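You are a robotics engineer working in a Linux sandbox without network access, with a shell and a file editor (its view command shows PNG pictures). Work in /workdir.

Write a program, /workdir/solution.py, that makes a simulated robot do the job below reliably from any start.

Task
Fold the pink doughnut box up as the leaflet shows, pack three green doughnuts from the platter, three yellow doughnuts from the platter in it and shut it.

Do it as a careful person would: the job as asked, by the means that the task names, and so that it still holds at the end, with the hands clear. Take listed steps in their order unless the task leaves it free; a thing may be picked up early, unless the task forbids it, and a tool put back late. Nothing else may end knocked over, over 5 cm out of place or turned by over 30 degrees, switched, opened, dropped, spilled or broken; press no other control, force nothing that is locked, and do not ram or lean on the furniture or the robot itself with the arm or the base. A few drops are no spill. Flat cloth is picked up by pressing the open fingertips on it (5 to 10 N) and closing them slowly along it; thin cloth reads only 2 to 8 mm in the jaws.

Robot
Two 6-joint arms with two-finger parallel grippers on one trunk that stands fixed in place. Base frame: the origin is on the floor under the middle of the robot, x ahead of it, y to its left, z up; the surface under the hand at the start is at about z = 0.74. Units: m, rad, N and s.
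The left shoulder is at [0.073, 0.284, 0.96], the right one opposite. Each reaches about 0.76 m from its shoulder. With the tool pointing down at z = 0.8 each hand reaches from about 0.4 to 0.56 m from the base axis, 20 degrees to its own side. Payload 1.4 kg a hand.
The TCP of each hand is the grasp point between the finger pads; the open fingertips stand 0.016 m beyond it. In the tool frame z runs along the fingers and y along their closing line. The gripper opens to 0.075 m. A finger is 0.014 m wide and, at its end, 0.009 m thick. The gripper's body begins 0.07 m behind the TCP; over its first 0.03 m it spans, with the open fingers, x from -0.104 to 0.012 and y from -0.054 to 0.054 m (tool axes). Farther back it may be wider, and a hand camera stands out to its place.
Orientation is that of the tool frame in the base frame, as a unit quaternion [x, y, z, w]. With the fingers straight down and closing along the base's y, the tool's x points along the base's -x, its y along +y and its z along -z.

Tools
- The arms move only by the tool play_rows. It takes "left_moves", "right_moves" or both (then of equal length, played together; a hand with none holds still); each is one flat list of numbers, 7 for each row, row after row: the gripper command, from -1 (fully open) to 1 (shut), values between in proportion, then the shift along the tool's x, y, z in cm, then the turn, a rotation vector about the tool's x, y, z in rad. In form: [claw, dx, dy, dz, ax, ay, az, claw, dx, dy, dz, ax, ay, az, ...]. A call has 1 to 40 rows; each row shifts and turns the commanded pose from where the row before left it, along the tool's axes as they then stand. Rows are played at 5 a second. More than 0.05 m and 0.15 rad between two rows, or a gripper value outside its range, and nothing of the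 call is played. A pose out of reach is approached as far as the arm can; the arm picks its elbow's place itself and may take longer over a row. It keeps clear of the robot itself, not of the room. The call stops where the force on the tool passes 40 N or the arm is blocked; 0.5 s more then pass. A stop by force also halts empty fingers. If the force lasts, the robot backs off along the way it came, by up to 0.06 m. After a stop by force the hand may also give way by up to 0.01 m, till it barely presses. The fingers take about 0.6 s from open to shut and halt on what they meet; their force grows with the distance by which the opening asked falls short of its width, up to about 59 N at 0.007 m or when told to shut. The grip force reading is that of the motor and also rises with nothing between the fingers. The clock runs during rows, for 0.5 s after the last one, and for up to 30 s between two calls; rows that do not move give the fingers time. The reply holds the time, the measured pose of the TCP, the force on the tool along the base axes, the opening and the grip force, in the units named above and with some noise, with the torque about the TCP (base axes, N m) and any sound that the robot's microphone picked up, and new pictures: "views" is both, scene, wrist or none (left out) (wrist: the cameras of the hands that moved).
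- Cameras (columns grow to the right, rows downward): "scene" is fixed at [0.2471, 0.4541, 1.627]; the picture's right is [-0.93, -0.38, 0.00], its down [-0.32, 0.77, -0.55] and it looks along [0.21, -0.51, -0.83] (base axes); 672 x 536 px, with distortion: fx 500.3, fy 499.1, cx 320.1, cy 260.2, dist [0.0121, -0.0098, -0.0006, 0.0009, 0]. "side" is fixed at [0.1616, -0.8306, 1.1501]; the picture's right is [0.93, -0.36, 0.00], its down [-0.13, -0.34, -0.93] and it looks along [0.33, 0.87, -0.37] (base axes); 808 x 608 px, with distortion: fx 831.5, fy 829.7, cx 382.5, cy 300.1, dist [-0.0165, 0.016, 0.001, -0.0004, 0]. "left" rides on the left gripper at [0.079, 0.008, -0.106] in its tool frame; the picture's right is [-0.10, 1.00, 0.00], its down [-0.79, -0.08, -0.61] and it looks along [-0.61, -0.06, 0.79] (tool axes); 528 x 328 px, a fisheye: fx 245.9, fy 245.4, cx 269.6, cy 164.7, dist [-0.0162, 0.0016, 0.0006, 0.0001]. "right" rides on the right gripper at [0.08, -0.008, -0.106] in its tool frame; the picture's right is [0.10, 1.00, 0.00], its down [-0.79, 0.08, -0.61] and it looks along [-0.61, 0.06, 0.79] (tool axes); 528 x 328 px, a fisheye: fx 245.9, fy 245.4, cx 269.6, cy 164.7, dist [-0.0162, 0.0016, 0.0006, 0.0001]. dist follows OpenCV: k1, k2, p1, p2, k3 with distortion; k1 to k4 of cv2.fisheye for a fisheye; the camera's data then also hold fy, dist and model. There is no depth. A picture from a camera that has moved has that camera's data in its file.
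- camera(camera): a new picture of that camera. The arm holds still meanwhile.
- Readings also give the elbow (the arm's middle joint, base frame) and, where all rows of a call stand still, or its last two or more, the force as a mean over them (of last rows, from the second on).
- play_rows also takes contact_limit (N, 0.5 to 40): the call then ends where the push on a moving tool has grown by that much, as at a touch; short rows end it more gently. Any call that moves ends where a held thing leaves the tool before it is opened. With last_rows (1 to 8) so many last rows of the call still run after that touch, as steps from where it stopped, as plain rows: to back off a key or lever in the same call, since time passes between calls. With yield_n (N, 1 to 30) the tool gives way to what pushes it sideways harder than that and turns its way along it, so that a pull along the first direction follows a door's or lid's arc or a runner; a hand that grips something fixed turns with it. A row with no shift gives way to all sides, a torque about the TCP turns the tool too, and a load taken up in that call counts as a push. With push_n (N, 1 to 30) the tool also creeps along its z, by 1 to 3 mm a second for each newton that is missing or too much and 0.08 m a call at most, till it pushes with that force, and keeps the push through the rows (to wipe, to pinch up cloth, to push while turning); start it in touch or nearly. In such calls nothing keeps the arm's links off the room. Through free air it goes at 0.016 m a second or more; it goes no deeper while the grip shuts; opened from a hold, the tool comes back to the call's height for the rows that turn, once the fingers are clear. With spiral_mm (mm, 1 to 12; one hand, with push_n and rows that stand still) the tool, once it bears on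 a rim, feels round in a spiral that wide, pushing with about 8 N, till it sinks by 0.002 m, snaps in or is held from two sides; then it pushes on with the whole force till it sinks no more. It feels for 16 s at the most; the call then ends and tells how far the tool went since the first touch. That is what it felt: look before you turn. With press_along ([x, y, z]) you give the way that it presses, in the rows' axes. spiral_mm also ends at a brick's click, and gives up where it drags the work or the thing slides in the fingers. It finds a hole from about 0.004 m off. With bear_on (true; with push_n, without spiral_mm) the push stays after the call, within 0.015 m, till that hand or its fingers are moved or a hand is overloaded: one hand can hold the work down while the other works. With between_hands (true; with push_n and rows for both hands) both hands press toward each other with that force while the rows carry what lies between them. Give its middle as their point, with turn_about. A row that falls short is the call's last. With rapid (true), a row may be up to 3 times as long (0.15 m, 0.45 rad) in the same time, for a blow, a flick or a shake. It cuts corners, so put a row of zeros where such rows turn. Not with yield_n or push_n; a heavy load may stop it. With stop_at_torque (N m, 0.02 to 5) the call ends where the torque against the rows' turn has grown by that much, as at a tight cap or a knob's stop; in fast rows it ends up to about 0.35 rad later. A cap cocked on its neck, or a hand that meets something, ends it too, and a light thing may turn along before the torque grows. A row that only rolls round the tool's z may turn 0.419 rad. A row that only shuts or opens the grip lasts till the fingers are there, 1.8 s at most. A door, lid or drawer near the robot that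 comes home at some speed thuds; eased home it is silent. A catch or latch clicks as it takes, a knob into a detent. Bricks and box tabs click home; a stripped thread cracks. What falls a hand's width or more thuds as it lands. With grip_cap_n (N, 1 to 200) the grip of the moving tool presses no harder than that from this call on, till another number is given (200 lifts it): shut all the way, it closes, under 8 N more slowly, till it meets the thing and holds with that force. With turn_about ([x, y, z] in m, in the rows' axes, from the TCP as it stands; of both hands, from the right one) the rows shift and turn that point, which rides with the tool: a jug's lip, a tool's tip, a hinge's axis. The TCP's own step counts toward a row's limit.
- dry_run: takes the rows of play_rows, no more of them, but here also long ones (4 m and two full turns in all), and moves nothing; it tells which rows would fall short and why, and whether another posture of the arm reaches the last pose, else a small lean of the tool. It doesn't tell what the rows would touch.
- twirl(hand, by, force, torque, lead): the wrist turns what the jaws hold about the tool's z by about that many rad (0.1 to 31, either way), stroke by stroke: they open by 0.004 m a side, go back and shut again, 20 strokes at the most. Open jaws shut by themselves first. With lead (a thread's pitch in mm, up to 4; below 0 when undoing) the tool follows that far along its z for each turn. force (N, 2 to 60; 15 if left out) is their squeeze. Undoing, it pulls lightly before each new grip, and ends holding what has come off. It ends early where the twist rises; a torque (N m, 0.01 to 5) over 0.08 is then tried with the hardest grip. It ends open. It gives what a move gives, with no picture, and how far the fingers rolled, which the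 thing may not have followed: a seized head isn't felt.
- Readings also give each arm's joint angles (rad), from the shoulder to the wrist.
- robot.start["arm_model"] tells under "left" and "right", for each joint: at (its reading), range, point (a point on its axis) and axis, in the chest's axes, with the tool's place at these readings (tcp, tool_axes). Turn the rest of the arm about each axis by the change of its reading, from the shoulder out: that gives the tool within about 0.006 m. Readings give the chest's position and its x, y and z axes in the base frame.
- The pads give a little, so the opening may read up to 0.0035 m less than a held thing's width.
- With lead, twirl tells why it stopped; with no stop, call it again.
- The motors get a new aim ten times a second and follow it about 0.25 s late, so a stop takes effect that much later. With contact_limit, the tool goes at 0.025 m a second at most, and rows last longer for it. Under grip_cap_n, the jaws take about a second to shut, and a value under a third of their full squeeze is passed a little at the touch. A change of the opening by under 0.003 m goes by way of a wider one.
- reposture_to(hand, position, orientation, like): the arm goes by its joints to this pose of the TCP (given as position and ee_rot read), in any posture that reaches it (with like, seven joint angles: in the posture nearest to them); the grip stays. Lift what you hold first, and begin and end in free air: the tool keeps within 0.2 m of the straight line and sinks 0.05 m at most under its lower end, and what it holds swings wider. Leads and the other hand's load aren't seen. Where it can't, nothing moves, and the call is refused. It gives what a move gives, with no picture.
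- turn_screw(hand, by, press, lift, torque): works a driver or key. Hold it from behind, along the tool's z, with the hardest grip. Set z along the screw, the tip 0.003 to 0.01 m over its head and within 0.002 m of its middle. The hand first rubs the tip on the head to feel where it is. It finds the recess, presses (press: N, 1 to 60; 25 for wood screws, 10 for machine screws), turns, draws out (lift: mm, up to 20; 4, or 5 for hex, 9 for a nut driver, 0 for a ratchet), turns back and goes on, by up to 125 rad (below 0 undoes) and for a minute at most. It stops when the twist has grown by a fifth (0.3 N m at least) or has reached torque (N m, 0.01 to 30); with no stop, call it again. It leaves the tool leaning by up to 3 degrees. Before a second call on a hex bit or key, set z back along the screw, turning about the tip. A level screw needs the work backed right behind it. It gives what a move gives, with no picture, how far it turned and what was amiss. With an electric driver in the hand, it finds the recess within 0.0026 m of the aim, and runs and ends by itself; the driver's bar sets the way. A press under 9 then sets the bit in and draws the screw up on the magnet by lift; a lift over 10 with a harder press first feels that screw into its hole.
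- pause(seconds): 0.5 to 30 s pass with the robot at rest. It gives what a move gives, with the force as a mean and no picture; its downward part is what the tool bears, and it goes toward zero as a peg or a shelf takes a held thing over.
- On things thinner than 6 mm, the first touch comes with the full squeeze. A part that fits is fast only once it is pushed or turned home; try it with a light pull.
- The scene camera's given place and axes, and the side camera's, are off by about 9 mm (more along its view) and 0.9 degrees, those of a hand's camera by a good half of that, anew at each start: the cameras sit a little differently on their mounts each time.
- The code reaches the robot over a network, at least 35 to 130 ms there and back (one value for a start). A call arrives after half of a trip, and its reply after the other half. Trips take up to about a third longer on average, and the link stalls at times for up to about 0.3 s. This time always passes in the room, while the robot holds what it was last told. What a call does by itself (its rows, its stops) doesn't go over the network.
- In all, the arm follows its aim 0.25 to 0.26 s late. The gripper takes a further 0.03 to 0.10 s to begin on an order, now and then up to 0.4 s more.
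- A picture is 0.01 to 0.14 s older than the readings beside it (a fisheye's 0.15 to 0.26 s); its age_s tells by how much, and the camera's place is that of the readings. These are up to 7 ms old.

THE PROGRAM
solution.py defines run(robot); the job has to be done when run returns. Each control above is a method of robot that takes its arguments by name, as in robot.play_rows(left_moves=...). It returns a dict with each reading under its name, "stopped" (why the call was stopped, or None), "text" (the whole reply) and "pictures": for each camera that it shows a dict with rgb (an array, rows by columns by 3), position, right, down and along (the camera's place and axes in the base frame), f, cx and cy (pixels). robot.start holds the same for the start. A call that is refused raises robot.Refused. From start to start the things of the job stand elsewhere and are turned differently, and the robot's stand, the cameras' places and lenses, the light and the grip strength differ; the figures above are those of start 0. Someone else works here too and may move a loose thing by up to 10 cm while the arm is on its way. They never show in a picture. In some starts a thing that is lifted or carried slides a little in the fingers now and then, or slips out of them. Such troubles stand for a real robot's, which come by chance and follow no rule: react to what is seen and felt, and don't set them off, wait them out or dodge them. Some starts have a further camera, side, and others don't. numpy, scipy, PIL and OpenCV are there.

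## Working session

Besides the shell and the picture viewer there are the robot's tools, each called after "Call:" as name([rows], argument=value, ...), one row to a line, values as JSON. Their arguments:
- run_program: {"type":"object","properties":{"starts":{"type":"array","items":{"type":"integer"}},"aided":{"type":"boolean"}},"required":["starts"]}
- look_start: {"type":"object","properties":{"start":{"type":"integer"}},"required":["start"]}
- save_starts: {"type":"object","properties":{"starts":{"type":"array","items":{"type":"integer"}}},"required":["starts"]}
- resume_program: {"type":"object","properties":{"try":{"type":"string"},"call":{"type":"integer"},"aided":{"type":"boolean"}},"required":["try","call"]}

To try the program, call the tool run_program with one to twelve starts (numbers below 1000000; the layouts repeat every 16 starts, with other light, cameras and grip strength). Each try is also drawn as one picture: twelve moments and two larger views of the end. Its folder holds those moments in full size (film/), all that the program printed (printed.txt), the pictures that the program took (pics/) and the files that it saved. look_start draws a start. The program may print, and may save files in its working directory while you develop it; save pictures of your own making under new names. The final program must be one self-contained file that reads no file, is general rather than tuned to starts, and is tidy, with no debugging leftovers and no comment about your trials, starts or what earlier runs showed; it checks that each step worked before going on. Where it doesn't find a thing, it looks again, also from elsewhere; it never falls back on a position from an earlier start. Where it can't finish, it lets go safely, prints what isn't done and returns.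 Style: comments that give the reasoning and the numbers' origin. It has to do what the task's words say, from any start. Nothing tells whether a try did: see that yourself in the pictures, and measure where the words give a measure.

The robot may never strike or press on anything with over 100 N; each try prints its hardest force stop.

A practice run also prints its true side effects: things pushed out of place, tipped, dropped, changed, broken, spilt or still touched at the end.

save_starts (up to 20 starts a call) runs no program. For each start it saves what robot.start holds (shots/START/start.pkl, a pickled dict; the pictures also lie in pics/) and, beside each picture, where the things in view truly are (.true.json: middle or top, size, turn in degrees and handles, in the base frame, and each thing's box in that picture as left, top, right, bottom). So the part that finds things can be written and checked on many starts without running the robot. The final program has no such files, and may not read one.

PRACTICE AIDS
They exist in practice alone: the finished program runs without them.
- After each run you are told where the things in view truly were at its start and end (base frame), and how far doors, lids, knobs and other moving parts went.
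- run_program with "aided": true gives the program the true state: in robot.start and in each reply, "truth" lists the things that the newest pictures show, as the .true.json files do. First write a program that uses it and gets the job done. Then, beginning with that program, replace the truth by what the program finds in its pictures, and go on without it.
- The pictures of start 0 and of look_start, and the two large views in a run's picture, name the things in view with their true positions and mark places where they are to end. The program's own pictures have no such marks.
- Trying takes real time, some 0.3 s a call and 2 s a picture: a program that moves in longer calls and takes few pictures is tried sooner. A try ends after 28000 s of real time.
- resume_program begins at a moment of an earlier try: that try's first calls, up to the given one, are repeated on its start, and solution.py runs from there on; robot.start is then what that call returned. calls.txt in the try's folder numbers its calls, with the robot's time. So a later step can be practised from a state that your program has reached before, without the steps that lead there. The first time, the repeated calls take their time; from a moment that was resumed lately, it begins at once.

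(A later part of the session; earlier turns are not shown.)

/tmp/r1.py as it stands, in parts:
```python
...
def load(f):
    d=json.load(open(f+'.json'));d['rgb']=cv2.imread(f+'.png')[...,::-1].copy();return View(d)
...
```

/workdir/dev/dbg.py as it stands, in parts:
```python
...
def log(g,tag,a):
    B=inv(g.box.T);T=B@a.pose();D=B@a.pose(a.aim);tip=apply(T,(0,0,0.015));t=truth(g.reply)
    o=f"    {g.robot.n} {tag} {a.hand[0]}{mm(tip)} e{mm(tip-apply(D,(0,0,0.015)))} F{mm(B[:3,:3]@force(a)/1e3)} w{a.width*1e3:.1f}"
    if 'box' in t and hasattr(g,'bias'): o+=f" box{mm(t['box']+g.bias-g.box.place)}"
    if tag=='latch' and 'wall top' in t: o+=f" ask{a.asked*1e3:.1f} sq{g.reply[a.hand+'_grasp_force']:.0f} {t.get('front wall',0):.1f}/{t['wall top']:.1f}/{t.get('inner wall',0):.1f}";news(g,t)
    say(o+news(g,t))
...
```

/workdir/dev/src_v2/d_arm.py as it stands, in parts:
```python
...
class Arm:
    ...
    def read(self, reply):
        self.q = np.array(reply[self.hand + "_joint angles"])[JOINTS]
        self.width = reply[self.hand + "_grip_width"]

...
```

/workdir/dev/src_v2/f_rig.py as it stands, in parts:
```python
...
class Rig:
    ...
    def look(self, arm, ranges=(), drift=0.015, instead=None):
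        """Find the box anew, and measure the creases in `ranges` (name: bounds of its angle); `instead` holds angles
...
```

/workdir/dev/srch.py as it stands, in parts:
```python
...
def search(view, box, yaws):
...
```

```bash
cd /workdir; cat src/g_flap.py
```

```text
# ----------------------------------------------------------------------------- folding a flap that lies on the table
# A crease springs back fully from up to 14.5 degrees. Bent farther and held for some seconds, it keeps 0.645 of the
# rest, so a panel that is to stand by itself must be bent to about 150 degrees. Bending takes 0.28 N m on the short
# creases and 0.42 N m on the long ones, far more than the blank's weight holds down: each stroke presses on the table too.

YIELD = 14.5


def kept(top):
    return 0.645 * (top - YIELD)


class Crease:
    """A hinge as seen along its axis, at one spot: `out` points along the unfolded panel, `up` to where it folds."""

    def __init__(self, box, name, along=0.0, side=1):
        panel = PANELS[name]
        frame = box.frames()[panel.parent]
        self.angle, self.length, self.side = box.angle[name], panel.length, side
        self.origin = apply(frame, panel.hinge + along * panel.axis)
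        self.out, self.up, self.axis = (frame[:3, :3] @ v for v in (panel.out, UP, panel.axis))

    def point(self, out, up):
        return self.origin + out * self.out + up * self.up

    def turned(self, angle, along, off=0.0):
        """The point of the panel, folded by `angle`, that lies `along` from the hinge and `off` over its middle."""
        return self.point(along * cos(angle) - off * sin(angle), along * sin(angle) + off * cos(angle))

    def hand(self, roll):
        """Jaws across the hinge; a positive roll raises the outer finger. `side` tells which finger that is."""
        y = self.side * self.out
        return rot(np.radians(roll) * self.axis) @ np.array([np.cross(y, -self.up), y, -self.up]).T

    def by_inner(self, p, roll, width):
        return placed(p, self.hand(roll), (0, -self.side * width / 2, 0.015))

    def by_outer(self, p, roll, width, depth=0.0):
        return placed(p, self.hand(roll), (0, self.side * width / 2, 0.015 - depth))


def pitched(T, point, degrees):
    """The pose leaned about the jaws' closing line."""
    return turn_about(point, T[:3, 1], np.radians(degrees)) @ T


def pick(arm, options, plan):
    option, margin = arm.choose(options, plan)
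    if margin < -0.005:
        raise Failed("a stroke is out of reach")
    return option


def pinch_steps(c, pitch, press, error=np.zeros(3)):
    """The inner finger presses the card down behind the hinge, the outer one squeezes the cut edge,
    and the hand rolls about the inner tip, so that friction lifts the edge to 44 degrees."""
    start = max(0, c.angle)
    rise, run = c.length * sin(start), c.length * cos(start)
    inset = min(0.021, 0.069 - run) - error @ c.out

    def step(inset, roll, width, force, ask, at, push=0.0, lift=0.0):
        p = c.point(-inset, CARD / 2 + lift + max(0, 0.007 * sin(roll))) + error - (error @ c.out) * c.out
        # Leaning a little puts the pads' corners on the card, which hold best.
        T = pose(0.007 * sin(pitch) * UP) @ pitched(c.by_inner(p, roll, width), p, pitch)
        return Step(T, ask, -force * c.up - push * c.out, p + at * c.out)

    wide, width = min(OPEN, inset + run + 0.008), inset + run - 0.002
    down = [step(inset, -2.5, wide, force, wide, wide / 2, lift=lift) for force, lift in ((0, 0.06), (0, 0.008), (3, 0), (8, 0))]
    grab = [step(inset, -2.5, wide, force, wide, wide / 2) for force in (press / 2 + 4, press - 2, press)]
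    grab.append(step(width - run, -2.5, width, press, 0, 0.4 * width))
    lift = []
    for angle in np.arange(start + 4, 45, 4):
        width -= 0.0005
        height, span = c.length * sin(angle) - CARD, np.hypot(width, rise)
        inset = np.sqrt(span ** 2 - height ** 2) - c.length * cos(angle)
        roll = np.degrees(np.arcsin(height / span) - np.arctan2(rise, width))
        late = np.interp(angle, (24, 44), (0, 1))
        force, moment = press * (1 - 0.15 * late), 0.4 * min(1, (angle - start) / 15) * (1 - 0.4 * late)
        lift.append(step(inset, roll, width, force, 0, -0.004 - moment / force, 3 * cos(roll) ** 4 * (1 - late)))
    wide = min(OPEN, width + 0.02)
    away = [step(inset, roll, wide, 4, wide, 0), step(inset, 0.7 * roll, wide, 0, wide, 0, lift=0.02),
            step(inset + 0.02, 0, wide, 0, wide, 0, lift=0.075),
            step(0.14, 0, wide, 0, wide, 0, lift=0.075)]  # only a slanting view shows how high the edge stays
    return down, grab, lift, away


def shortfall(rig, name):
    """How far the flat blank has to be slid before that flap can be got at."""
    c = Crease(rig.box, name)
    # The outer finger needs the table under it, and the hand must keep clear of the robot's body.
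    outwards = max(rig.room.front + 0.005 - c.point(0.069, 0)[0], 0.265 - c.point(0.026, 0)[0])

    def plan(side):
        down, _, lift, _ = pinch_steps(Crease(Box(rig.box.place + shift, rig.box.z), name, 0, side), 9, 18)
        return [down[-1], lift[-1]]

    # Where the left arm is at full stretch, the blank comes to the left, and nearer if it may.
    for left in np.arange(0, 0.25, 0.02):
        shift = np.array([max(outwards, -left), left, 0])
        if rig.left.choose((1, -1), plan)[1] > 0.12:
            break
    return shift


def pinch(rig, name, k, along=0.0):
    """Lift a flat flap's edge enough to get a finger under it. Friction barely does it, so each try differs a little."""
    arm = rig.left
    shift, pitch, press = ((0, 9, 18), (0, 12, 18), (0.015, 9, 19), (-0.015, 12, 17), (0, 6, 19))[k % 5]

    def plan(side, **more):
        return pinch_steps(Crease(rig.box, name, along + shift, side), pitch, press, **more)

    side = pick(arm, (1, -1) if k % 4 < 2 else (-1, 1), lambda side: [plan(side)[0][-1], plan(side)[2][-1]])
    rig.approach(arm, plan(side)[0][0])
    down = plan(side)[0]
    done = rig.move(arm, down[:2], pace=0.02) and rig.move(arm, down[2:], pace=0.005)
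    # Friction holds the tips where they landed, so go on from there.
    _, grab, lift, away = plan(side, error=(arm.tips() - apply(down[-1].T, (0, 0, 0.015))) * done)
    done = done and rig.move(arm, grab, pace=0.02, rest=2, grip_cap_n=11) and rig.move(arm, lift[:1], pace=0.02)
    done = done and rig.move(arm, lift[1:], pace=0.02, rest=8, grip_cap_n=18)
    if done:
        rig.withdraw(arm, away, grip_cap_n=200)
    else:
        rig.let_go(arm)
    rig.look(arm, {name: (0, 30)})


def fold_steps(c, top, via, drag, to, inside):
    """The jaws close on a flap whose edge is up, which raises it to 90 degrees, and the hand rolls on with it to `top`.
    The box rides along: by the motion `via` first, then by `drag` towards the robot, and in the end it is left at `to`.
    The table bears the hand's push `inside` the hinge."""
    roll = -3 if c.angle < 30 else 0
    depth = min(0.018, c.length * sin(c.angle) - (0 if c.angle < 22 else 0.004))  # of the edge up the outer finger
    force = 0.28 / inside

    def step(angle, roll, width, ask, force=0.0, moment=0.28, off=(0, 0)):
        p = c.turned(angle, c.length, -CARD / 2) + off[0] * c.out + off[1] * c.up
        return Step(c.by_outer(p, roll, width, depth), ask, -force * c.up, c.point(-moment / max(force, 1), 0))

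    def clamped(angle, force, moment):
        shift = pose((-drag * np.interp(angle, (96, top - 8), (0, 1)), 0, 0))
        return step(angle, angle - 90, CARD, 0, force, moment).moved(shift @ via)

    width = min(0.062, (CARD + depth * cos(c.angle - roll)) / sin(c.angle - roll))
    wide = min(OPEN, width + 0.016)
    close = [step(c.angle, roll, wide, wide, off=(0.008, 0.06)), step(c.angle, roll, wide, wide, off=(0.008, 0.004)),
             step(c.angle, roll, wide, wide, force * (c.angle < 22), 0, (0.008, 0))]
    for w in np.linspace(width, CARD, max(1, int((width - CARD) / 0.0033)) + 1):
        angle = roll + np.degrees(np.arctan2(depth, w) + np.arcsin(min(1, CARD / np.hypot(w, depth))))
        # Ask for just so much less as gives the squeeze that bends the crease (8400 N a metre).
        close.append(step(angle, roll, w, max(0, w - min(0.007, 0.55 / np.hypot(w, depth) / 8400)), force))
    close[-1].width = 0
    # Past 138 degrees a side's ears meet the blank, which takes more.
    bend = [clamped(a, force, 0.28 + 0.005 * max(0, a - 138)) for a in np.linspace(90, top, 2 + int((top - 90) / 5))]
    rest = kept(top) + 2
    away = [clamped(a, force / 2, 0.1) for a in np.linspace(top, max(rest, 88), 2 + int((top - 88) / 6))[1:]]
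    away += [s.moved(to) for s in (step(max(rest, 88), max(rest, 88) - 90, CARD, 0), step(rest, 0, 0.03, 0.03, off=(0.013, 0.002)),
                                   step(rest, 0, 0.03, 0.03, off=(0.013, 0.07)))]
    return close, bend, away


def fold(rig, name, top, via=None, to=None, along=0.0):
    arm = rig.left
    # An edge that is barely up gives the jaws too little to hold while they bend: the first stroke only raises it.
    if rig.box.angle[name] < 27:
        top, via, to = 90, None, None

    def plan(side, drag):
        box = rig.box
        c, there = Crease(box, name, along, side), box.motion(box.place if via is None else via)
        overhang = rig.room.front + 0.02 - (apply(there, c.origin)[0] - drag)
        return fold_steps(c, top, there, drag, box.motion(box.place if to is None else to), max(0.08, overhang))

    # Rolled towards the robot, the wrist only reaches close to it: there the box has to come along.
    for drag in np.arange(0, 0.2, 0.01):
        side, margin = arm.choose((1, -1), lambda side: plan(side, drag)[0][2:3] + plan(side, drag)[1][::-3][::-1])
        if margin > 0.05:
            break
    else:
        raise Failed(f"the {name} is out of reach")
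    rig.approach(arm, plan(side, drag)[0][0])
    close, bend, away = plan(side, drag)
    if rig.move(arm, close[1:3]) and rig.squeeze(arm, close[3:], pace=0.02, rest=1) and arm.holds_card():
        rig.withdraw(arm, away, rig.move(arm, bend, pace=0.02, rest=40))
        # Pressed on the blank, a side's ears are bent back a little.
        ears = {ear: -15 for ear in HINGES if PANELS[ear].parent == name and top > 138}
        rig.box = rig.box.copy(to, {name: kept(top), **ears})
    else:
        rig.let_go(arm)
    rig.look(arm, {name: (0, 100)})


def slide(rig, shift):
    """Drag the flat blank under the open fingertips, which grip it better (0.6) than the table does (0.35)."""
    def plan(option):
        R, p = hand_down(rig.box.yaw + option[0]), apply(rig.box.T, (0, option[1], CARD))
        press, pull = -6 * UP, 2.3 * unit(shift)
        end = 1.3 * shift + 0.008 * unit(shift)  # the tips creep over the card as well
        way = ((0.07 * UP, 0 * UP), (0.008 * UP, 0 * UP), (0, press), (0, press + pull), (end, press + pull), (end, press),
               (end + 0.004 * UP, 0 * UP), (end + 0.07 * UP, 0 * UP))
        return [Step(placed(p + d, R), 0.06, force, p + d) for d, force in way]

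    # At the blank's centre of weight, or else on the lid, which is nearer to the arm.
    option = pick(rig.left, [(yaw, y) for y in (0.05, 0.17) for yaw in (0, 90, -90)], plan)
    rig.approach(rig.left, plan(option)[0])
    steps = plan(option)
    rig.withdraw(rig.left, steps[-2:], rig.move(rig.left, steps[1:-2]))
    rig.box.place[:2] += shift[:2]
    rig.look(rig.left)


def carry(rig, place, tolerance=0.015, by=None):
    """Pull the box to that place by a side that stands; this also sets that side upright."""
    arm, goal = rig.left, on_table(*place, rig.box.z)

    def plan(option):
        name, side = option
        c, there = Crease(rig.box, name, 0, side), rig.box.motion(place)
        leans = 0.04 * cos(c.angle)

        def step(ask, out=0.0, up=0.0):
            return Step(placed(c.point(out, c.length - 0.022 + up), c.hand(0)), ask)

        return ([step(0.04, leans, 0.06), step(0.04, leans), step(0, leans), step(0, leans / 2), step(0)],
                [step(0, up=0.002), step(0, up=0.002).moved(there), step(0).moved(there)],
                [s.moved(there) for s in (step(0.04, leans / 2), step(0.04, leans), step(0.04, leans, 0.06))])

    def attempt(_):
        # Upright and nearer than 0.27 m, the hand would come too close to the robot's body.
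        options = [(name, side) for name in ([by] if by else ["far side", "near side"]) for side in (1, -1)
                   if rig.box.angle[name] > 60 and min(part[0].T[0, 3] for part in plan((name, side))) > 0.27]
        if not options:
            return slide(rig, goal[:3, 3] - rig.box.T[:3, 3])
        option = pick(arm, options, lambda option: [part[-1] for part in plan(option)])
        rig.approach(arm, plan(option)[0][0])
        take, pull, away = plan(option)
        if rig.move(arm, take[1:], rest=1) and arm.holds_card() and rig.move(arm, pull):
            rig.withdraw(arm, away)
            rig.shift_box(rig.box.copy(place))
            righted.append(option[0])
        else:
            rig.let_go(arm)
        rig.look(arm)

    righted = [None]
    until(lambda: gap(rig.box.T, goal) < tolerance * (1 + 0.5 * (len(righted) - 1)) and by in righted, attempt, 5,
          "the box could not be moved to where it is worked on")
```

```bash
cd /workdir; cat > /tmp/w2.py <<'E'
import glob,pickle,re,os,sys
for d in sys.argv[1:]:
    print(d)
    t=open(d+'/log.txt').read()
    c0=int(re.search(r'DONE 5 \S+ call (\d+)',t).group(1));c1=int(re.search(r'DONE 8 \S+ call (\d+)',t).group(1))
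    o=[]
    for f in sorted(glob.glob(d+'/look*.pkl')):
        k=int(re.search(r'look(\d+)',f).group(1))
        if k<c0+35 or k>c1+3: continue
        p=pickle.load(open(f,'rb'))
        o.append(f"{k}:{p['truth'].get('far wing','-')}/{p['angle']['far wing']:.0f}")
    print(' '.join(o)); print([l.strip()[:28] for l in t.splitlines() if re.match(r'  \d+ ',l) and int(l.split()[0])>c0+30 and int(l.split()[0])<c1 and 'pack_one' not in l])
E
python3 /tmp/w2.py runs/100_start332 runs/090_start164 runs/090_start169 runs/087_start160 runs/099_start319; cat dev/dbg.py | head -120
```

```text
runs/100_start332
163:21.1/11 164:21.1/17 169:52.9/49 170:52.9/51 175:84.6/84 176:84.6/84 182:84.6/83 183:84.6/83 189:84.5/84 190:84.5/83 195:84.5/85 196:84.5/84 201:84.5/84 202:-/84 205:-/84 207:84.5/84 208:84.5/88 212:-/86 217:-/83 220:84.4/83 223:84.4/83 230:84.4/83 240:-/83 250:-/83 268:-/83 278:-/83 288:-/84 293:-/83
['163 fold fw>51 at[370,245,24', '169 fold fw>84 at[369,248,31', '175 pinch lf>10 at[368,246,2', '182 pinch lf>22 at[369,235,2', '189 fold lf>53 at[372,233,20', '195 fold lf>74 at[373,228,23', '201 carry  at[371,139,1]', '207 lift_back  at[373,147,5]', '213 raise_back  at[372,150,1', '219 carry  at[338,131,0] fbe']
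runs/090_start164
140:19.2/0 141:19.2/18 146:86.5/84 147:86.5/87 153:86.4/86 154:86.4/84 160:83.7/85 161:83.7/80 166:83.7/82 167:-/82 170:-/82 172:83.7/82 174:-/87 177:-/84 181:-/85 199:83.7/87 211:-/87 221:-/90 231:-/85 241:-/84 251:-/85 256:-/88
['140 fold fw>87 at[379,254,3]', '146 pinch lf>7 at[380,259,-1', '153 pinch lf>14 at[381,252,-', '160 fold lf>76 at[380,252,-9', '166 carry  at[372,139,-7]', '173 lift_back  at[373,148,-5', '177 raise_back  at[371,153,6']
runs/090_start169
148:86.5/87 149:86.5/86 155:83.4/86 156:83.4/82 162:83.4/84 163:83.4/83 168:83.4/83 169:-/82 172:-/82 174:83.4/82 176:-/90 179:-/86 183:-/83 191:83.4/82 202:-/82 212:-/83 222:-/83 232:-/83 242:-/84 247:-/83
['148 pinch lf>16 at[385,255,-', '155 fold lf>31 at[388,241,-3', '162 fold lf>76 at[389,239,-6', '168 carry  at[370,139,-2]', '175 lift_back  at[373,146,-4', '179 raise_back  at[372,148,1']
runs/087_start160
162:86.3/86 168:86.2/87 169:86.2/86 175:83.7/86 176:83.7/83 181:83.7/83 182:-/84 185:-/84 187:83.7/84 189:-/89 192:-/85 196:-/84 199:83.7/86 202:83.7/83 209:83.7/81 219:-/81 229:-/81 239:-/81 249:-/81 259:-/84 264:-/83
['161 pinch lf>3 at[379,256,-1', '168 pinch lf>15 at[379,252,-', '175 fold lf>76 at[378,253,-2', '181 carry  at[371,136,-3]', '188 lift_back  at[375,144,-9', '192 raise_back  at[373,148,-', '198 carry  at[409,101,-2] fb']
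runs/099_start319
167:15.5/14 173:11.9/14 174:11.9/10 180:19.3/10 181:19.3/17 186:52.2/49 187:52.2/53 192:85.3/84 193:85.3/86 199:85.2/85 200:-/86 203:-/86 204:85.2/86 209:85.1/86 210:85.1/86 215:85.1/88 216:-/86 219:-/86 221:85.1/86 222:85.1/88 226:-/86 231:-/84 234:85.1/85 237:85.0/85 244:85.0/85 254:-/85 264:-/85 274:-/87 284:-/87 294:-/84 299:-/84
['166 fold fw>10 at[373,246,22', '173 pinch fw>17 at[364,243,4', '180 fold fw>53 at[368,241,60', '186 fold fw>86 at[366,244,60', '192 pinch lf>15 at[366,240,5', '199 carry  at[381,248,1]', '203 fold lf>51 at[382,246,0]', '209 fold lf>74 at[382,242,-4', '215 carry  at[370,139,-10]', '221 lift_back  at[372,146,-1', '227 raise_back  at[370,151,-', '233 carry  at[406,79,-4] fbe']


# ===== development layer =====
import pickle,os,time,traceback
np.set_printoptions(precision=3,suppress=True,linewidth=170)
NAMES={'left side':'near side','right side':'far side','left front ear':'near front ear','right front ear':'far front ear','left back ear':'near back ear','right back ear':'far back ear','left lid wing':'near wing','right lid wing':'far wing'}
FRONT=[.312,.192,.2,.16,.244,.19,.18,.2,.244,.192,.244,.148,.2,.194,.256,.3];BACK=[.692,.564,.584,.555,.624,.56,.564,.556,.612,.568,.64,.512,.572,.556,.616,.66]
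OVERRIDE=True;DUMP=True;PEEK=set();FORCES=set()
def start_no(): return int(os.getcwd().split('start')[-1])
def ini(n): return ''.join(w[0] for w in n.split()) if n!='lid' else 'lid'
def mm(v): return str((np.array(v)*1e3).round().astype(int).tolist()).replace(' ','')
def say(*a):
    with open('log.txt','a') as f: print(*a,file=f)
def truth(reply):
    out={}
    for t in reply.get('truth',[]):
        n=t['name'].replace('pink doughnut box ','');n=NAMES.get(n,n)
        if 'now' in t: out[n]=t['now']
        if n=='pink doughnut box': out['box']=np.r_[t['centre'][:2],np.radians(t['yaw'])]
        if n in('green doughnut','yellow doughnut'): out.setdefault('nuts',[]).append((n[0],np.array(t['centre']),t['tilt']))
    return out
def force(a):
    T,points,axes=a.chain(a.q);doubt=np.array([0.5,1.2,1.2,0.08,0.08,0.07]);J=np.cross(axes,apply(T,(0,0,0.015))-points)
    return np.linalg.lstsq(J/doubt[:,None],(a.q-a.command)*STIFFNESS/doubt,rcond=None)[0]
def news(g,t):
    o=''
    for k,v in t.items():
        if k not in('box','nuts') and abs(v-g.last.get(k,0))>1.5: o+=f' {ini(k)}={v:.0f}';g.last[k]=v
    return o
def log(g,tag,a):
    B=inv(g.box.T);T=B@a.pose();D=B@a.pose(a.aim);tip=apply(T,(0,0,0.015));t=truth(g.reply)
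    o=f"    {g.robot.n} {tag} {a.hand[0]}{mm(tip)} e{mm(tip-apply(D,(0,0,0.015)))} F{mm(B[:3,:3]@force(a)/1e3)} w{a.width*1e3:.1f}"
    if 'box' in t and hasattr(g,'bias'): o+=f" box{mm(t['box']+g.bias-g.box.place)}"
    if tag=='latch' and 'wall top' in t: o+=f" ask{a.asked*1e3:.1f} sq{g.reply[a.hand+'_grasp_force']:.0f} {t.get('front wall',0):.1f}/{t['wall top']:.1f}/{t.get('inner wall',0):.1f}";news(g,t)
    say(o+news(g,t))
class Spy:
    def __init__(s,robot,n=0): s.r=robot;s.n=n;s.start=robot.start;s.Refused=robot.Refused;s.clock=0
    def __getattr__(s,k):
        f=getattr(s.r,k)
        def call(**kw):
            try: r=f(**kw)
            except s.Refused as e: say('  REFUSED',s.n,k,str(e)[:150]);raise
            s.n+=1;s.clock=r.get('clock',s.clock)
            if (STACK and STACK[-1] in FORCES or 'roll' in STACK and 'left hand): the force' in r['text']) and 'left_contact_force' in r: say('      f',s.n,k[:4],len(kw.get('left_moves',[]))//7,len(kw.get('right_moves',[]))//7,'L',np.round(r['left_contact_force']).astype(int),'R',np.round(r['right_contact_force']).astype(int),mm(r['left_position']))
            for l in r['text'].split('\n'):
                if l and not l.startswith(('stops so','clock','left_','right_','chest','head','left joints allow','right joints allow','camera','picture','taken')): say('  TXT',s.n,l[:170 if 'reach' in l else 65].replace('the force on the tool passed its limit at','').replace('(the readings are from after','').replace('the commanded pose is now',''))
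            return r
        return call
G=globals();STACK=[]
_follow=follow
def follow(view,box,loose,ranges,drift):
    g=G['RIG'];b,sh,d=_follow(view,box,loose,ranges,drift);t=truth(g.reply);o='';bad=False
    if DUMP: pickle.dump(dict(pic=dict(g.reply['pictures'][view.arm.hand],rgb=cv2.imencode('.png',view.rgb)[1]),T=view.T,place=box.place,z=box.z,angle=box.angle,loose=loose,ranges=ranges,drift=drift,truth=t,bias=getattr(g,'bias',0),hand=view.arm.hand,width=view.width,mount=view.arm.mount),open(f'look{g.robot.n:03d}.pkl','wb'))
    if 'box' in t and hasattr(g,'bias'):
        e=b.place-t['box']-g.bias
        if np.linalg.norm(e[:2])>0.006 or abs(e[2])>0.025: o+=' off'+mm(e)
        if OVERRIDE and (np.linalg.norm(e[:2])>0.013 or abs(e[2])>0.06): b.place=t['box']+g.bias;bad=True
    for n in b.angle:
        if n in t and n not in g.locked and (abs(b.angle[n]-t[n])>(2.5 if n in ranges else 6)):
            o+=f' {ini(n)}{b.angle[n]:.0f}/{t[n]:.0f}'
            if OVERRIDE and abs(b.angle[n]-t[n])>(6 if n in ranges else 25) and not (STACK[-1:]==['roll'] and ranges): b.angle[n]=t[n];bad=True
    if o or sh<0.6 or any(d[n]>3 for n in ranges): say(f'    look {g.robot.n} {sh:.2f}'+o+''.join(f' d{ini(n)}={d[n]:.0f}' for n in ranges if d[n]>2)+(' OVERRIDE' if bad else ''))
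    g.seen=getattr(g,'seen','')+news(g,t)
    return b,sh,d
def traced(name):
    f=G[name]
    def call(g,*a,**k):
        STACK.append(name);n=g.robot.n;g.seen='';o=''
        try: return f(g,*a,**k)
        except Exception as e: o=' '+type(e).__name__;raise
        finally:
            STACK.pop();who=[x for x in a if isinstance(x,str)];seen=g.seen;g.seen=''
            if g.robot.n>n: say(f"  {n} {name} {' '.join(f'{ini(x)}>{g.box.angle[x]:.0f}' for x in who)}{o} at{mm(g.box.place)}{seen}")
    G[name]=call
for _n in('pinch','fold','slide','carry','twist','tilt','roll','seat','latch','lift_back','raise_back','shut','pack_one'): traced(_n)
_move=Rig.move
def move(g,arm,steps,pace=0.012,**k):
    peek=bool(STACK) and STACK[-1] in PEEK and 'truth' in g.robot.start
    ok=_move(g,arm,steps,pace,**k)
    if peek and k.get('rest',0)>0: g.reply=dict(g.reply,**g.robot.camera(camera=arm.hand))
    if peek and k.get('rest',0)>0 or not ok: log(g,STACK[-1] if STACK else '',arm)
    return ok
Rig.move=move
_squeeze=Rig.squeeze
def squeeze(g,arm,steps,pace=0.012,**k):
    peek=bool(STACK) and STACK[-1] in PEEK and 'truth' in g.robot.start
    ok=_squeeze(g,arm,steps,pace,**k)
    if peek and k.get('rest',0)>0: g.reply=dict(g.reply,**g.robot.camera(camera=arm.hand))
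    if peek and k.get('rest',0)>0 or not ok: log(g,STACK[-1] if STACK else '',arm)
    return ok
Rig.squeeze=squeeze
_holds=Arm.holds_card
def holds_card(a):
    if not _holds(a):
        g=G['RIG'];sq=g.reply[a.hand+'_grasp_force']
        if 'truth' in g.robot.start: g.reply=dict(g.reply,**g.robot.camera(camera=a.hand))
        log(g,f'no card sq{sq:.0f}',a)
    return _holds(a)
Arm.holds_card=holds_card
_see=Rig.see_doughnuts
def see(g,view,*a):
    _see(g,view,*a);t=truth(g.reply).get('nuts',[]);B=inv(g.box.T)
    if DUMP: pickle.dump(dict(pic=dict(g.reply['pictures'][view.arm.hand],rgb=cv2.imencode('.png',view.rgb)[1]),T=view.T,z=g.box.z,truth=t),open(f'nuts{g.robot.n:03d}.pkl','wb'))
    tb=truth(g.reply).get('box')
    say(f'    nuts {g.robot.n} {len(g.doughnuts)} in',*[d.colour[0]+mm(apply(B,d.place)[:2]) for d in packed(g)],'true',*[] if tb is None else [c+mm(p)+(f't{k}' if k>3 else '') for c,p,k in[(c,apply(inv(on_table(*tb,0.74)),p),k) for c,p,k in t] if abs(p[1])<0.08])
Rig.see_doughnuts=see
_room=Room.__init__
def room(s,views,box):
    g=G['RIG'];t=truth(g.robot.start);n=start_no()%16
    if DUMP: pickle.dump(dict(views=[dict(rgb=cv2.imencode('.png',v.rgb)[1],T=v.T,focal=v.focal,centre=v.centre,dist=v.dist,width=v.width,mount=v.arm.mount) for v in views],place=box.place,z=box.z),open('room.pkl','wb'))
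    t=truth(g.reply) or t
    _room(s,views,box)
    say(f'  room {s.front:.3f}/{FRONT[n]} {s.back:.3f}/{BACK[n]} misfits',g.misfits.round(1),f'z{box.z:.4f}')
Room.__init__=room
_sight=Rig.sight
def sight(g,view):
    ok=_sight(g,view);t=truth(g.reply)
    if 'box' in t: g.bias=g.box.place-t['box']
    return ok
Rig.sight=sight
```

```bash
cd /workdir; cat > /tmp/w.py <<'E'
import glob,pickle,re,os
for d in sorted(glob.glob('runs/09[3-9]*_*')+glob.glob('runs/1*_*')):
    if not os.path.exists(d+'/log.txt'): continue
    t=open(d+'/log.txt').read()
    if ' shut ' not in t: continue
    m=re.search(r'DONE 8 pack call (\d+)',t)
    c=int(m.group(1)) if m else 0
    before={};after={};when={}
    for f in sorted(glob.glob(d+'/look*.pkl')+glob.glob(d+'/nuts*.pkl')):
        k=int(re.search(r'(look|nuts)(\d+)',f).group(2))
        if k<c-130 or 'nuts' in f: continue
        p=pickle.load(open(f,'rb'))
        for n in ('near side','far side','far wing','near wing'):
            v=p['truth'].get(n)
            if v is not None:
                (before if k<=c+3 else after)[n]=v
                if k<=c+3: when[n]=k-c
    print(d[5:],t.count(' shut '),' '.join(f"{before.get(n)}@{when.get(n)}>{after.get(n,'-')}" for n in ('near side','far side')),before['near wing'],before['far wing'])
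E
python3 /tmp/w.py
```

```text
093_start181 1 88.7@1>- 88.7@-4>- 84.8 86.0
093_start184 1 88.8@-4>89.5 89.1@-4>- 84.6 85.7
093_start200 1 88.7@1>- 88.6@-4>- 84.7 85.6
093_start217 1 88.8@1>- 88.7@1>- 84.4 86.1
093_start224 1 89.6@1>- 89.5@1>- 85.3 85.4
093_start255 1 88.7@1>- 90.0@1>- 84.6 86.0
093_start257 4 88.9@1>- 88.8@-4>88.8 84.4 86.1
093_start261 1 88.7@1>- 88.8@1>- 84.3 86.2
094_start258 1 88.7@1>- 88.7@1>- 84.7 86.1
094_start259 1 89.1@1>- 88.7@1>- 84.8 85.0
094_start260 1 88.9@1>- 88.7@1>- 84.7 85.9
094_start262 1 88.6@1>- 88.8@1>- 85.2 86.4
094_start263 1 88.9@1>- 88.8@-4>- 84.7 86.1
094_start264 1 88.8@1>- 88.8@-4>- 84.7 85.6
094_start266 1 88.9@1>- 89.1@1>- 84.8 86.1
094_start271 1 89.2@1>- 90.1@1>- 84.8 85.7
094_start272 1 88.7@1>- 88.7@1>- 84.3 85.6
094_start273 1 88.8@1>89.5 89.5@-4>- 84.7 86.0
096_start1001 1 88.7@1>- 89.4@1>- 84.7 86.0
096_start1003 1 88.8@1>- 88.7@-14>- 84.6 86.1
096_start1008 1 89.0@1>- 89.5@1>- 85.2 85.1
096_start288 1 89.1@1>- 89.4@1>- 86.4 85.6
097_start304 1 89.5@1>- 90.0@1>- 86.3 85.4
097_start305 1 88.6@-4>- 88.7@1>- 84.6 86.0
097_start307 1 88.9@1>- 90.0@1>- 84.7 85.8
097_start308 1 88.9@1>- 88.9@1>- 84.8 86.1
097_start309 1 89.3@-4>- 90.0@1>- 84.0 85.4
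097_start312 1 88.8@1>- 89.6@-4>- 84.3 85.9
097_start314 1 88.8@1>- 89.5@1>- 84.9 85.8
097_start316 1 89.0@1>- 90.5@1>- 84.4 86.0
097_start317 1 88.8@1>- 88.8@1>- 84.2 85.5
099_start310 1 89.1@-4>- 90.6@1>- 84.1 86.4
099_start313 1 89.3@1>- 88.7@1>- 84.6 86.1
099_start319 1 89.3@1>- 89.6@1>- 84.8 85.0
099_start320 1 89.4@1>- 89.7@1>- 86.8 85.0
099_start321 1 88.8@-4>- 89.9@1>- 84.7 86.0
099_start322 1 89.0@1>- 89.4@1>- 84.7 85.9
099_start323 1 89.0@1>- 88.7@1>- 84.7 86.1
099_start325 1 89.0@-4>- 88.8@1>- 84.4 85.8
099_start328 1 88.8@-4>- 89.4@-4>- 84.7 85.9
099_start331 1 88.8@1>- 90.1@1>- 84.7 85.8
100_start324 1 88.8@1>- 88.6@1>- 84.6 86.0
100_start327 1 89.2@-4>- 90.2@1>- 84.5 86.0
100_start329 1 89.4@1>- 88.8@1>- 84.6 86.0
100_start330 1 89.1@1>- 88.7@1>- 84.7 85.8
100_start332 4 89.0@1>- 90.2@1>88.7 84.8 84.4
100_start333 1 89.2@1>- 89.6@1>- 84.3 85.7
100_start334 1 89.5@1>- 89.8@1>- 85.1 85.5
100_start335 1 89.6@1>- 89.7@1>- 84.5 85.7
100_start336 1 89.5@1>- 89.2@1>- 86.4 85.5
100_start337 1 88.7@1>- 88.7@-4>- 84.8 86.3
100_start341 1 89.4@-4>- 88.8@1>- 84.7 86.1
100_start344 1 88.7@1>- 90.3@-4>- 85.0 85.8
```

```bash
cd /workdir; for s in 135 138 148 152 153; do echo == $s; grep -h "WING" runs/086_start$s/solution.py | head -3; tail -22 runs/086_start$s/log.txt | cut -c1-200; done 2>&1 | head -130; cat runs/086_start148/printed.txt | tail
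```

```text
== 135
WING, FLAP = 145, 128
    stand_up(rig, "near wing", WING, 82, at["near wing"])
    stand_up(rig, "far wing", WING, 82, at["far wing"])
  248 pack_one  at[373,154,-16]
    nuts 259 6 in g[-71,-31] y[-55,37] y[57,-23] g[64,39] true g[60,37,14] g[-68,-35,14] y[-52,36,14] y[59,-26,14]
    look 264 0.72 off[5,4,-3]
    nuts 268 6 in g[-1,25] g[63,40] y[61,-24] y[-52,39] g[-71,-31] true g[60,37,14] g[-68,-35,14] g[-3,24,14] y[-56,36,14] y[59,-26,14]
  258 pack_one  at[370,157,-29]
    nuts 269 6 in g[-1,25] g[63,40] y[61,-24] y[-52,39] g[-71,-31] true g[60,37,14] g[-68,-35,14] g[-3,24,14] y[-56,36,14] y[59,-26,14]
  268 pack_one  Again at[370,157,-29]
    nuts 270 6 in g[-1,25] g[63,40] y[61,-24] y[-52,39] g[-71,-31] true g[60,37,14] g[-68,-35,14] g[-3,24,14] y[-56,36,14] y[59,-26,14]
    nuts 279 6 in g[61,37] g[-2,22] g[-66,-37] y[62,-27] y[-1,-34] y[-56,33] true g[59,37,14] g[-69,-37,14] g[-5,23,14] y[-58,35,14] y[59,-26,14] y[-4,-34,14]
  269 pack_one  at[369,157,-26]
DONE 8 pack call 279 t1080 cpu225
    284 shut l[-1,89,178] e[-1,-1,-2] F[0,1,-1] w0.0 box[-3,-3,4] lid=12
    286 shut l[-2,42,162] e[-2,-7,-3] F[0,1,3] w0.0 box[-3,-3,4] lid=21
    288 shut l[-2,13,135] e[-2,-3,-4] F[0,1,5] w0.0 box[-3,-3,4] lid=40
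    290 shut l[-1,-9,111] e[-1,-2,-5] F[0,1,3] w0.0 box[-3,-3,4] lid=57
    293 shut l[-2,-23,89] e[-2,2,-7] F[1,2,3] w0.0 box[-3,-5,4] lid=70 nw=87
    295 shut r[-1,-70,69] e[-1,0,-1] F[0,-4,2] w0.0 box[-3,-5,4] lf=112 lid=71
    297 shut l[-3,-28,77] e[-3,12,0] F[0,5,9] w0.0 box[-3,-5,4] lid=77
    301 shut l[-3,-34,51] e[-3,9,-6] F[0,4,10] w0.0 box[-4,-7,4] lid=92 lf=88 bw=90
  279 shut  at[368,149,-30]
    look 306 0.84 off[6,-3,14] lf75/88
DONE 9 shut_lid call 306 t1142 cpu232
== 138
WING, FLAP = 145, 128
    stand_up(rig, "near wing", WING, 82, at["near wing"])
    stand_up(rig, "far wing", WING, 82, at["far wing"])
    nuts 241 6 in g[63,34] g[-58,34] y[70,-27] true g[59,33,14] g[-61,33,14] y[65,-28,14]
    nuts 250 6 in g[60,33] g[-59,34] y[-63,-37] y[61,-27] true g[59,32,14] g[-60,33,14] y[65,-28,14] y[-63,-37,14]
  240 pack_one  at[373,151,38] bw=39
    nuts 251 6 in g[60,33] g[-59,34] y[-63,-37] y[61,-27] true g[59,32,14] g[-60,33,14] y[65,-28,14] y[-63,-37,14]
    nuts 260 6 in g[2,39] g[60,37] y[62,-25] g[-59,34] y[-63,-37] true g[59,32,14] g[-60,33,14] g[2,35,14] y[65,-28,14] y[-64,-37,14]
  250 pack_one  at[372,150,19] lid=4
    nuts 261 6 in g[2,39] g[60,37] y[62,-25] g[-59,34] y[-63,-37] true g[59,32,14] g[-60,33,14] g[2,35,14] y[65,-28,14] y[-64,-37,14]
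    look 266 0.58
    nuts 270 6 in g[59,26] g[0,35] y[5,-35] y[62,-36] g[-59,34] y[-63,-37] true g[59,33,14] g[-60,35,14] g[1,41,14] y[65,-28,14] y[-64,-35,14] y[9,-28,14]
  260 pack_one  at[375,152,56]
DONE 8 pack call 270 t1058 cpu241
    275 shut l[-1,89,180] e[-1,-2,0] F[0,1,-1] w0.2 box[4,-1,3] lid=10
    277 shut l[-2,41,162] e[-2,-7,-2] F[0,1,3] w0.2 box[4,-3,21] lid=21
    279 shut l[-2,11,134] e[-2,-4,-5] F[0,1,4] w0.2 box[4,-2,21] lid=41
    281 shut l[-2,-10,110] e[-2,-3,-5] F[0,1,2] w0.2 box[4,-3,21] lid=57 nw=87
    284 shut l[-3,-24,90] e[-3,2,-7] F[0,2,3] w0.2 box[3,-6,21] lid=69
    286 shut r[0,-69,71] e[0,1,1] F[0,-3,1] w0.1 box[3,-5,21] lf=114
    288 shut l[-3,-29,77] e[-3,11,1] F[0,5,8] w0.2 box[3,-5,21] lid=76
    292 shut l[-3,-34,51] e[-3,8,-6] F[0,4,10] w0.2 box[3,-7,21] lid=92 lf=88 bw=90
  270 shut  at[370,147,14]
    look 297 0.84 lf73/88
DONE 9 shut_lid call 297 t1120 cpu246
== 148
WING, FLAP = 145, 128
    stand_up(rig, "near wing", WING, 82, at["near wing"])
    stand_up(rig, "far wing", WING, 82, at["far wing"])
    look 255 0.60 bw37/30 nbe76/84
    nuts 259 6 in g[60,38] g[-2,35] y[61,-24] g[-59,37] y[-64,-35] true g[59,34,14] g[-64,37,14] g[-3,31,14] y[63,-27,14] y[-67,-34,14]
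  249 pack_one  at[375,149,46]
    nuts 260 6 in g[60,38] g[-2,35] y[61,-24] g[-59,37] y[-64,-35] true g[59,34,14] g[-64,37,14] g[-3,31,14] y[63,-27,14] y[-67,-34,14]
    look 265 0.50 off[-3,1,30] nbe76/84
    look 266 0.66 nbe76/84
    look 267 0.53 off[-3,1,31] nbe76/84
    nuts 271 6 in g[61,29] g[-2,29] y[6,-36] y[63,-34] g[-59,37] y[-64,-35] true g[58,35,14] g[-65,36,14] g[-4,33,14] y[63,-26,14] y[-66,-34,14] y[9,-31,14]
  259 pack_one  at[375,151,65]
DONE 8 pack call 271 t1080 cpu257
    look 272 0.64 off[-6,0,10]
    276 shut l[-1,88,180] e[-1,-3,0] F[0,1,-1] w0.0 box[6,-1,-10] lid=20
    278 shut l[-1,42,162] e[-1,-6,-2] F[0,2,5] w0.0 box[6,-1,-10] lid=23
    280 shut l[-1,13,135] e[-1,-2,-4] F[0,2,5] w0.0 box[6,-1,-10] lid=40
    282 shut l[-1,-10,110] e[-1,-3,-5] F[0,1,3] w0.0 box[6,-2,-10] lid=57
    285 shut l[-2,-23,89] e[-2,3,-8] F[0,2,4] w0.0 box[6,-3,-10] lid=70
    287 shut r[0,-69,70] e[0,1,0] F[0,-5,2] w0.0 box[6,-3,-10] lf=111
    289 shut l[-2,-28,77] e[-2,12,0] F[0,5,9] w0.0 box[6,-4,7] lf=110 lid=77
    293 shut l[-2,-34,51] e[-2,8,-6] F[0,4,11] w0.0 box[5,-6,-10] lid=92 lf=88 bw=90
  271 shut  at[370,146,27]
    look 298 0.84 lf80/88
DONE 9 shut_lid call 298 t1142 cpu263
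== 152
WING, FLAP = 145, 128
    stand_up(rig, "near wing", WING, 82, at["near wing"])
    stand_up(rig, "far wing", WING, 82, at["far wing"])
    nuts 277 6 in g[67,-36] y[-59,37] y[65,45] true g[62,-26,14] y[61,41,14] y[-59,31,14]
    look 282 0.55
    nuts 286 6 in g[63,-23] g[-67,-27] y[-59,36] y[63,45] true g[61,-27,14] g[-66,-32,14] y[61,40,14] y[-59,30,14]
  275 pack_one  at[377,204,-14]
    nuts 288 6 in g[63,-23] g[-67,-27] y[-59,36] y[63,45] true g[61,-27,14] g[-66,-32,14] y[61,40,14] y[-59,30,14]
    nuts 297 6 in g[-66,-31] y[60,41] y[3,35] y[-59,32] g[63,-23] true g[61,-27,14] g[-66,-32,14] y[61,40,14] y[-59,30,14] y[4,33,14]
  286 pack_one  at[378,199,-24] nbe=84
    nuts 299 6 in g[-66,-31] y[60,41] y[3,35] y[-59,32] g[63,-23] true g[61,-27,14] g[-66,-32,14] y[61,40,14] y[-59,30,14] y[4,33,14]
    nuts 308 6 in g[66,-27] g[4,-32] g[-67,-33] y[-57,29] y[6,32] y[65,42] true g[60,-27,14] g[-70,-32,14] g[-1,-33,14] y[60,40,14] y[-60,31,14] y[3,33,14]
  297 pack_one  at[375,205,-25]
DONE 8 pack call 308 t1187 cpu240
    313 shut l[0,91,177] e[0,0,-3] F[0,1,-1] w0.1 box[2,1,0] lid=12
    315 shut l[0,41,163] e[0,-7,-2] F[0,1,2] w0.1 box[1,-7,0] lid=19
    317 shut l[-2,10,134] e[-2,-5,-4] F[0,1,4] w0.1 box[1,-6,0] lid=40
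    319 shut l[-2,-13,110] e[-2,-6,-5] F[0,1,2] w0.1 box[1,-6,0] lid=56
    322 shut l[-2,-25,89] e[-2,1,-7] F[0,2,4] w0.1 box[1,-7,0] lid=69
    324 shut r[1,-72,70] e[1,-2,0] F[0,-5,2] w0.0 box[1,-7,0] lf=110
    326 shut l[-2,-30,76] e[-2,10,-1] F[0,4,9] w0.1 box[1,-7,0] lf=107 lid=77
    330 shut l[-2,-34,51] e[-2,8,-6] F[0,4,11] w0.1 box[1,-9,0] lid=92 lf=88 bw=90
  308 shut  at[375,195,-15]
    look 335 0.85 lf76/88
DONE 9 shut_lid call 335 t1251 cpu245
== 153
WING, FLAP = 145, 128
    stand_up(rig, "near wing", WING, 82, at["near wing"])
    stand_up(rig, "far wing", WING, 82, at["far wing"])
  203 pack_one  at[376,151,30]
    nuts 214 6 in g[-51,33] y[68,-25] y[64,37] true g[-56,32,14] y[57,37,14] y[60,-29,14]
    nuts 223 6 in g[-61,-26] g[-56,35] y[59,-28] y[64,37] true g[-56,31,14] g[-60,-29,14] y[56,37,14] y[61,-29,14]
  213 pack_one  at[385,149,43]
    nuts 224 6 in g[-61,-26] g[-56,35] y[59,-28] y[64,37] true g[-56,31,14] g[-60,-29,14] y[56,37,14] y[61,-29,14]
    nuts 233 6 in g[2,31] y[58,39] y[62,-28] g[-61,-26] g[-56,35] true g[-57,31,14] g[-60,-29,14] g[-2,29,14] y[56,37,14] y[61,-29,14]
  223 pack_one  at[380,151,29]
    nuts 234 6 in g[2,31] y[58,39] y[62,-28] g[-61,-26] g[-56,35] true g[-57,31,14] g[-60,-29,14] g[-2,29,14] y[56,37,14] y[61,-29,14]
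    nuts 243 6 in g[4,33] g[-54,29] g[-57,-32] y[60,33] y[65,-33] y[5,-29] true g[-57,31,14] g[-61,-28,14] g[0,36,14] y[57,36,14] y[60,-29,14] y[1,-24,14]
  233 pack_one  at[380,152,39]
DONE 8 pack call 243 t982 cpu217
    248 shut l[-2,89,179] e[-2,-2,-1] F[0,1,-1] w0.0 box[3,-2,2] lid=15
    250 shut l[-2,42,160] e[-2,-6,-4] F[0,2,4] w0.0 box[3,-2,2] lid=22
    252 shut l[-2,13,133] e[-2,-2,-6] F[0,1,4] w0.0 box[3,-2,2] lid=41
    254 shut l[-3,-8,110] e[-3,-2,-5] F[0,2,3] w0.0 box[4,-5,2] lid=57
    257 shut l[-3,-22,89] e[-3,4,-8] F[0,2,3] w0.0 box[4,-6,2] lid=70
    259 shut r[4,-69,69] e[4,1,-1] F[0,-5,2] w0.0 box[4,-5,2] lf=109 lid=72
    261 shut l[-2,-27,75] e[-2,13,-1] F[0,5,9] w0.0 box[5,-6,2] lid=77
    265 shut l[-1,-33,51] e[-1,9,-6] F[0,4,11] w0.0 box[5,-8,2] lid=92 lf=88 bw=90
  243 shut  at[381,144,42]
    look 270 0.83 lf79/88
DONE 9 shut_lid call 270 t1044 cpu223
ALL DONE
```

```bash
cd /workdir; grep -v "nuts" runs/100_start335/log.txt | cut -c1-130 | awk '/DONE 6/{print;exit} {print}' | grep -v "^      f" | head -90; grep -c "force" runs/100_*/log.txt
```

```text
  room 0.300/0.3 0.623/0.66 misfits [0.5 1.  1.  0.7 1.4 0.3 1.1 0.6 0.3 0.5 0.6] z0.7417
DONE 0 prepare call 16 t71 cpu19
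  16 pinch ns>7 at[490,137,-52] ns=7
    look 30 0.77 dns=3
  23 pinch ns>13 at[486,138,-56] ns=14
  TXT 34 stopped in row 7 (left hand): the force on the tool passed its li
    34 pinch l[-127,20,4] e[0,0,0] F[0,0,0] w65.8 box[0,1,2]
  30 pinch ns>12 at[481,135,-59]
    look 45 0.91 ns20/17 dns=4
  37 pinch ns>20 at[484,138,-52] ns=17
    look 46 0.39
  45 fold ns>48 at[489,132,-65] ns=50
  53 fold ns>90 at[401,276,-45] ns=88 nbe=-14 nfe=-14
    look 66 0.91 fs1/5 dfs=6
  59 pinch fs>6 at[400,270,-47] fs=5
    look 74 0.91 off[-3,-5,3] dfs=3
  67 pinch fs>15 at[382,271,-90] fs=15
  74 carry  at[403,277,-38]
    82 no card sq43 l[114,-2,27] e[3,-2,-12] F[0,1,-2] w0.0 box[-6,9,-54] fs=12
    look 85 0.69 off[-4,-5,7] dfs=3
  78 fold fs>14 at[392,280,-86]
    look 92 0.62 dfs=5
  85 pinch fs>18 at[379,290,-113] fs=18
  92 slide  at[398,280,-113]
  92 carry  at[398,280,-113]
  95 fold fs>46 at[386,287,-146] fs=47
  101 carry  at[403,276,-43]
    look 106 0.89 off[-5,-5,3]
  105 fold fs>89 at[424,284,-32] fs=89 fbe=-20 ffe=-20
DONE 1 fold_sides call 111 t423 cpu79
    look 116 0.81 nfe87/83
  111 twist nfe>87 at[420,285,-18] nfe=83
  116 carry  at[416,328,-30]
  120 twist ffe>84 at[421,326,-69] ffe=82 fs=85
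DONE 2 fold_front_ears call 125 t498 cpu95
    look 129 0.78 off[-8,-1,-13] fw26/21 ns74/88
  125 tilt  at[434,329,-53] fw=21
DONE 3 lift_front call 129 t524 cpu99
  129 carry  at[367,197,-37] fs=89
  TXT 143 stopped in row 8 (right hand): the held thing left the tool; the 
  TXT 146 stopped in row 4 (right hand): the held thing left the tool; the 
  TXT 150 stopped in row 4 (right hand): the held thing left the tool; the 
  TXT 153 heard: click, click
  149 latch  at[367,199,-36]
    look 158 0.90 off[-3,-7,5] fw93/90
  133 roll  at[367,193,-36] wt=82 iw=97 fw=90 nfe=90 ffe=90
DONE 4 roll_front call 158 t602 cpu110
  158 carry  at[427,174,-35]
  162 twist nbe>85 at[421,177,-56] nbe=85 ns=90
  170 carry  at[407,174,-32]
  174 twist fbe>83 at[406,176,-38] fbe=83
DONE 5 fold_back_ears call 183 t713 cpu131
  183 carry  at[480,167,-35]
  TXT 191 stopped in row 7 (left hand): the force on the tool passed its li
    191 pinch l[-122,215,3] e[0,0,0] F[0,0,0] w52.4 box[-1,-2,14]
    look 194 0.90 dnw=4
  187 pinch nw>-1 at[480,170,-32]
  194 pinch nw>12 at[480,167,-44] nw=14
  202 pinch nw>17 at[479,167,-35] nw=18
  209 fold nw>52 at[476,167,-77] nw=50
  215 fold nw>86 at[458,158,-121] nw=85
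    look 222 0.79 off[3,-6,-14]
  221 carry  at[381,254,-43] fs=91
  225 pinch fw>-2 at[387,258,-56]
    look 239 0.98 dfw=3
  232 pinch fw>18 at[382,254,-65] fw=17
    look 245 0.88 fw49/53 dfw=2
  239 fold fw>49 at[377,255,-70] fw=53
  245 fold fw>85 at[371,265,-97] fw=86
    look 252 0.48 off[-6,-3,-13]
    look 253 0.77 off[-5,-4,-9]
  251 carry  at[382,253,-34]
    look 264 0.57 lf14/19 dlf=3
  257 pinch lf>14 at[385,246,-51] lf=19
  264 fold lf>54 at[378,240,-78] lf=52
  270 fold lf>75 at[369,233,-116] lf=75
DONE 6 crease_lid call 276 t1075 cpu195
runs/100_start324/log.txt:1
runs/100_start327/log.txt:1
runs/100_start329/log.txt:0
runs/100_start330/log.txt:1
runs/100_start332/log.txt:0
runs/100_start333/log.txt:0
runs/100_start334/log.txt:0
runs/100_start335/log.txt:2
runs/100_start336/log.txt:2
runs/100_start337/log.txt:0
runs/100_start341/log.txt:1
runs/100_start344/log.txt:0
```

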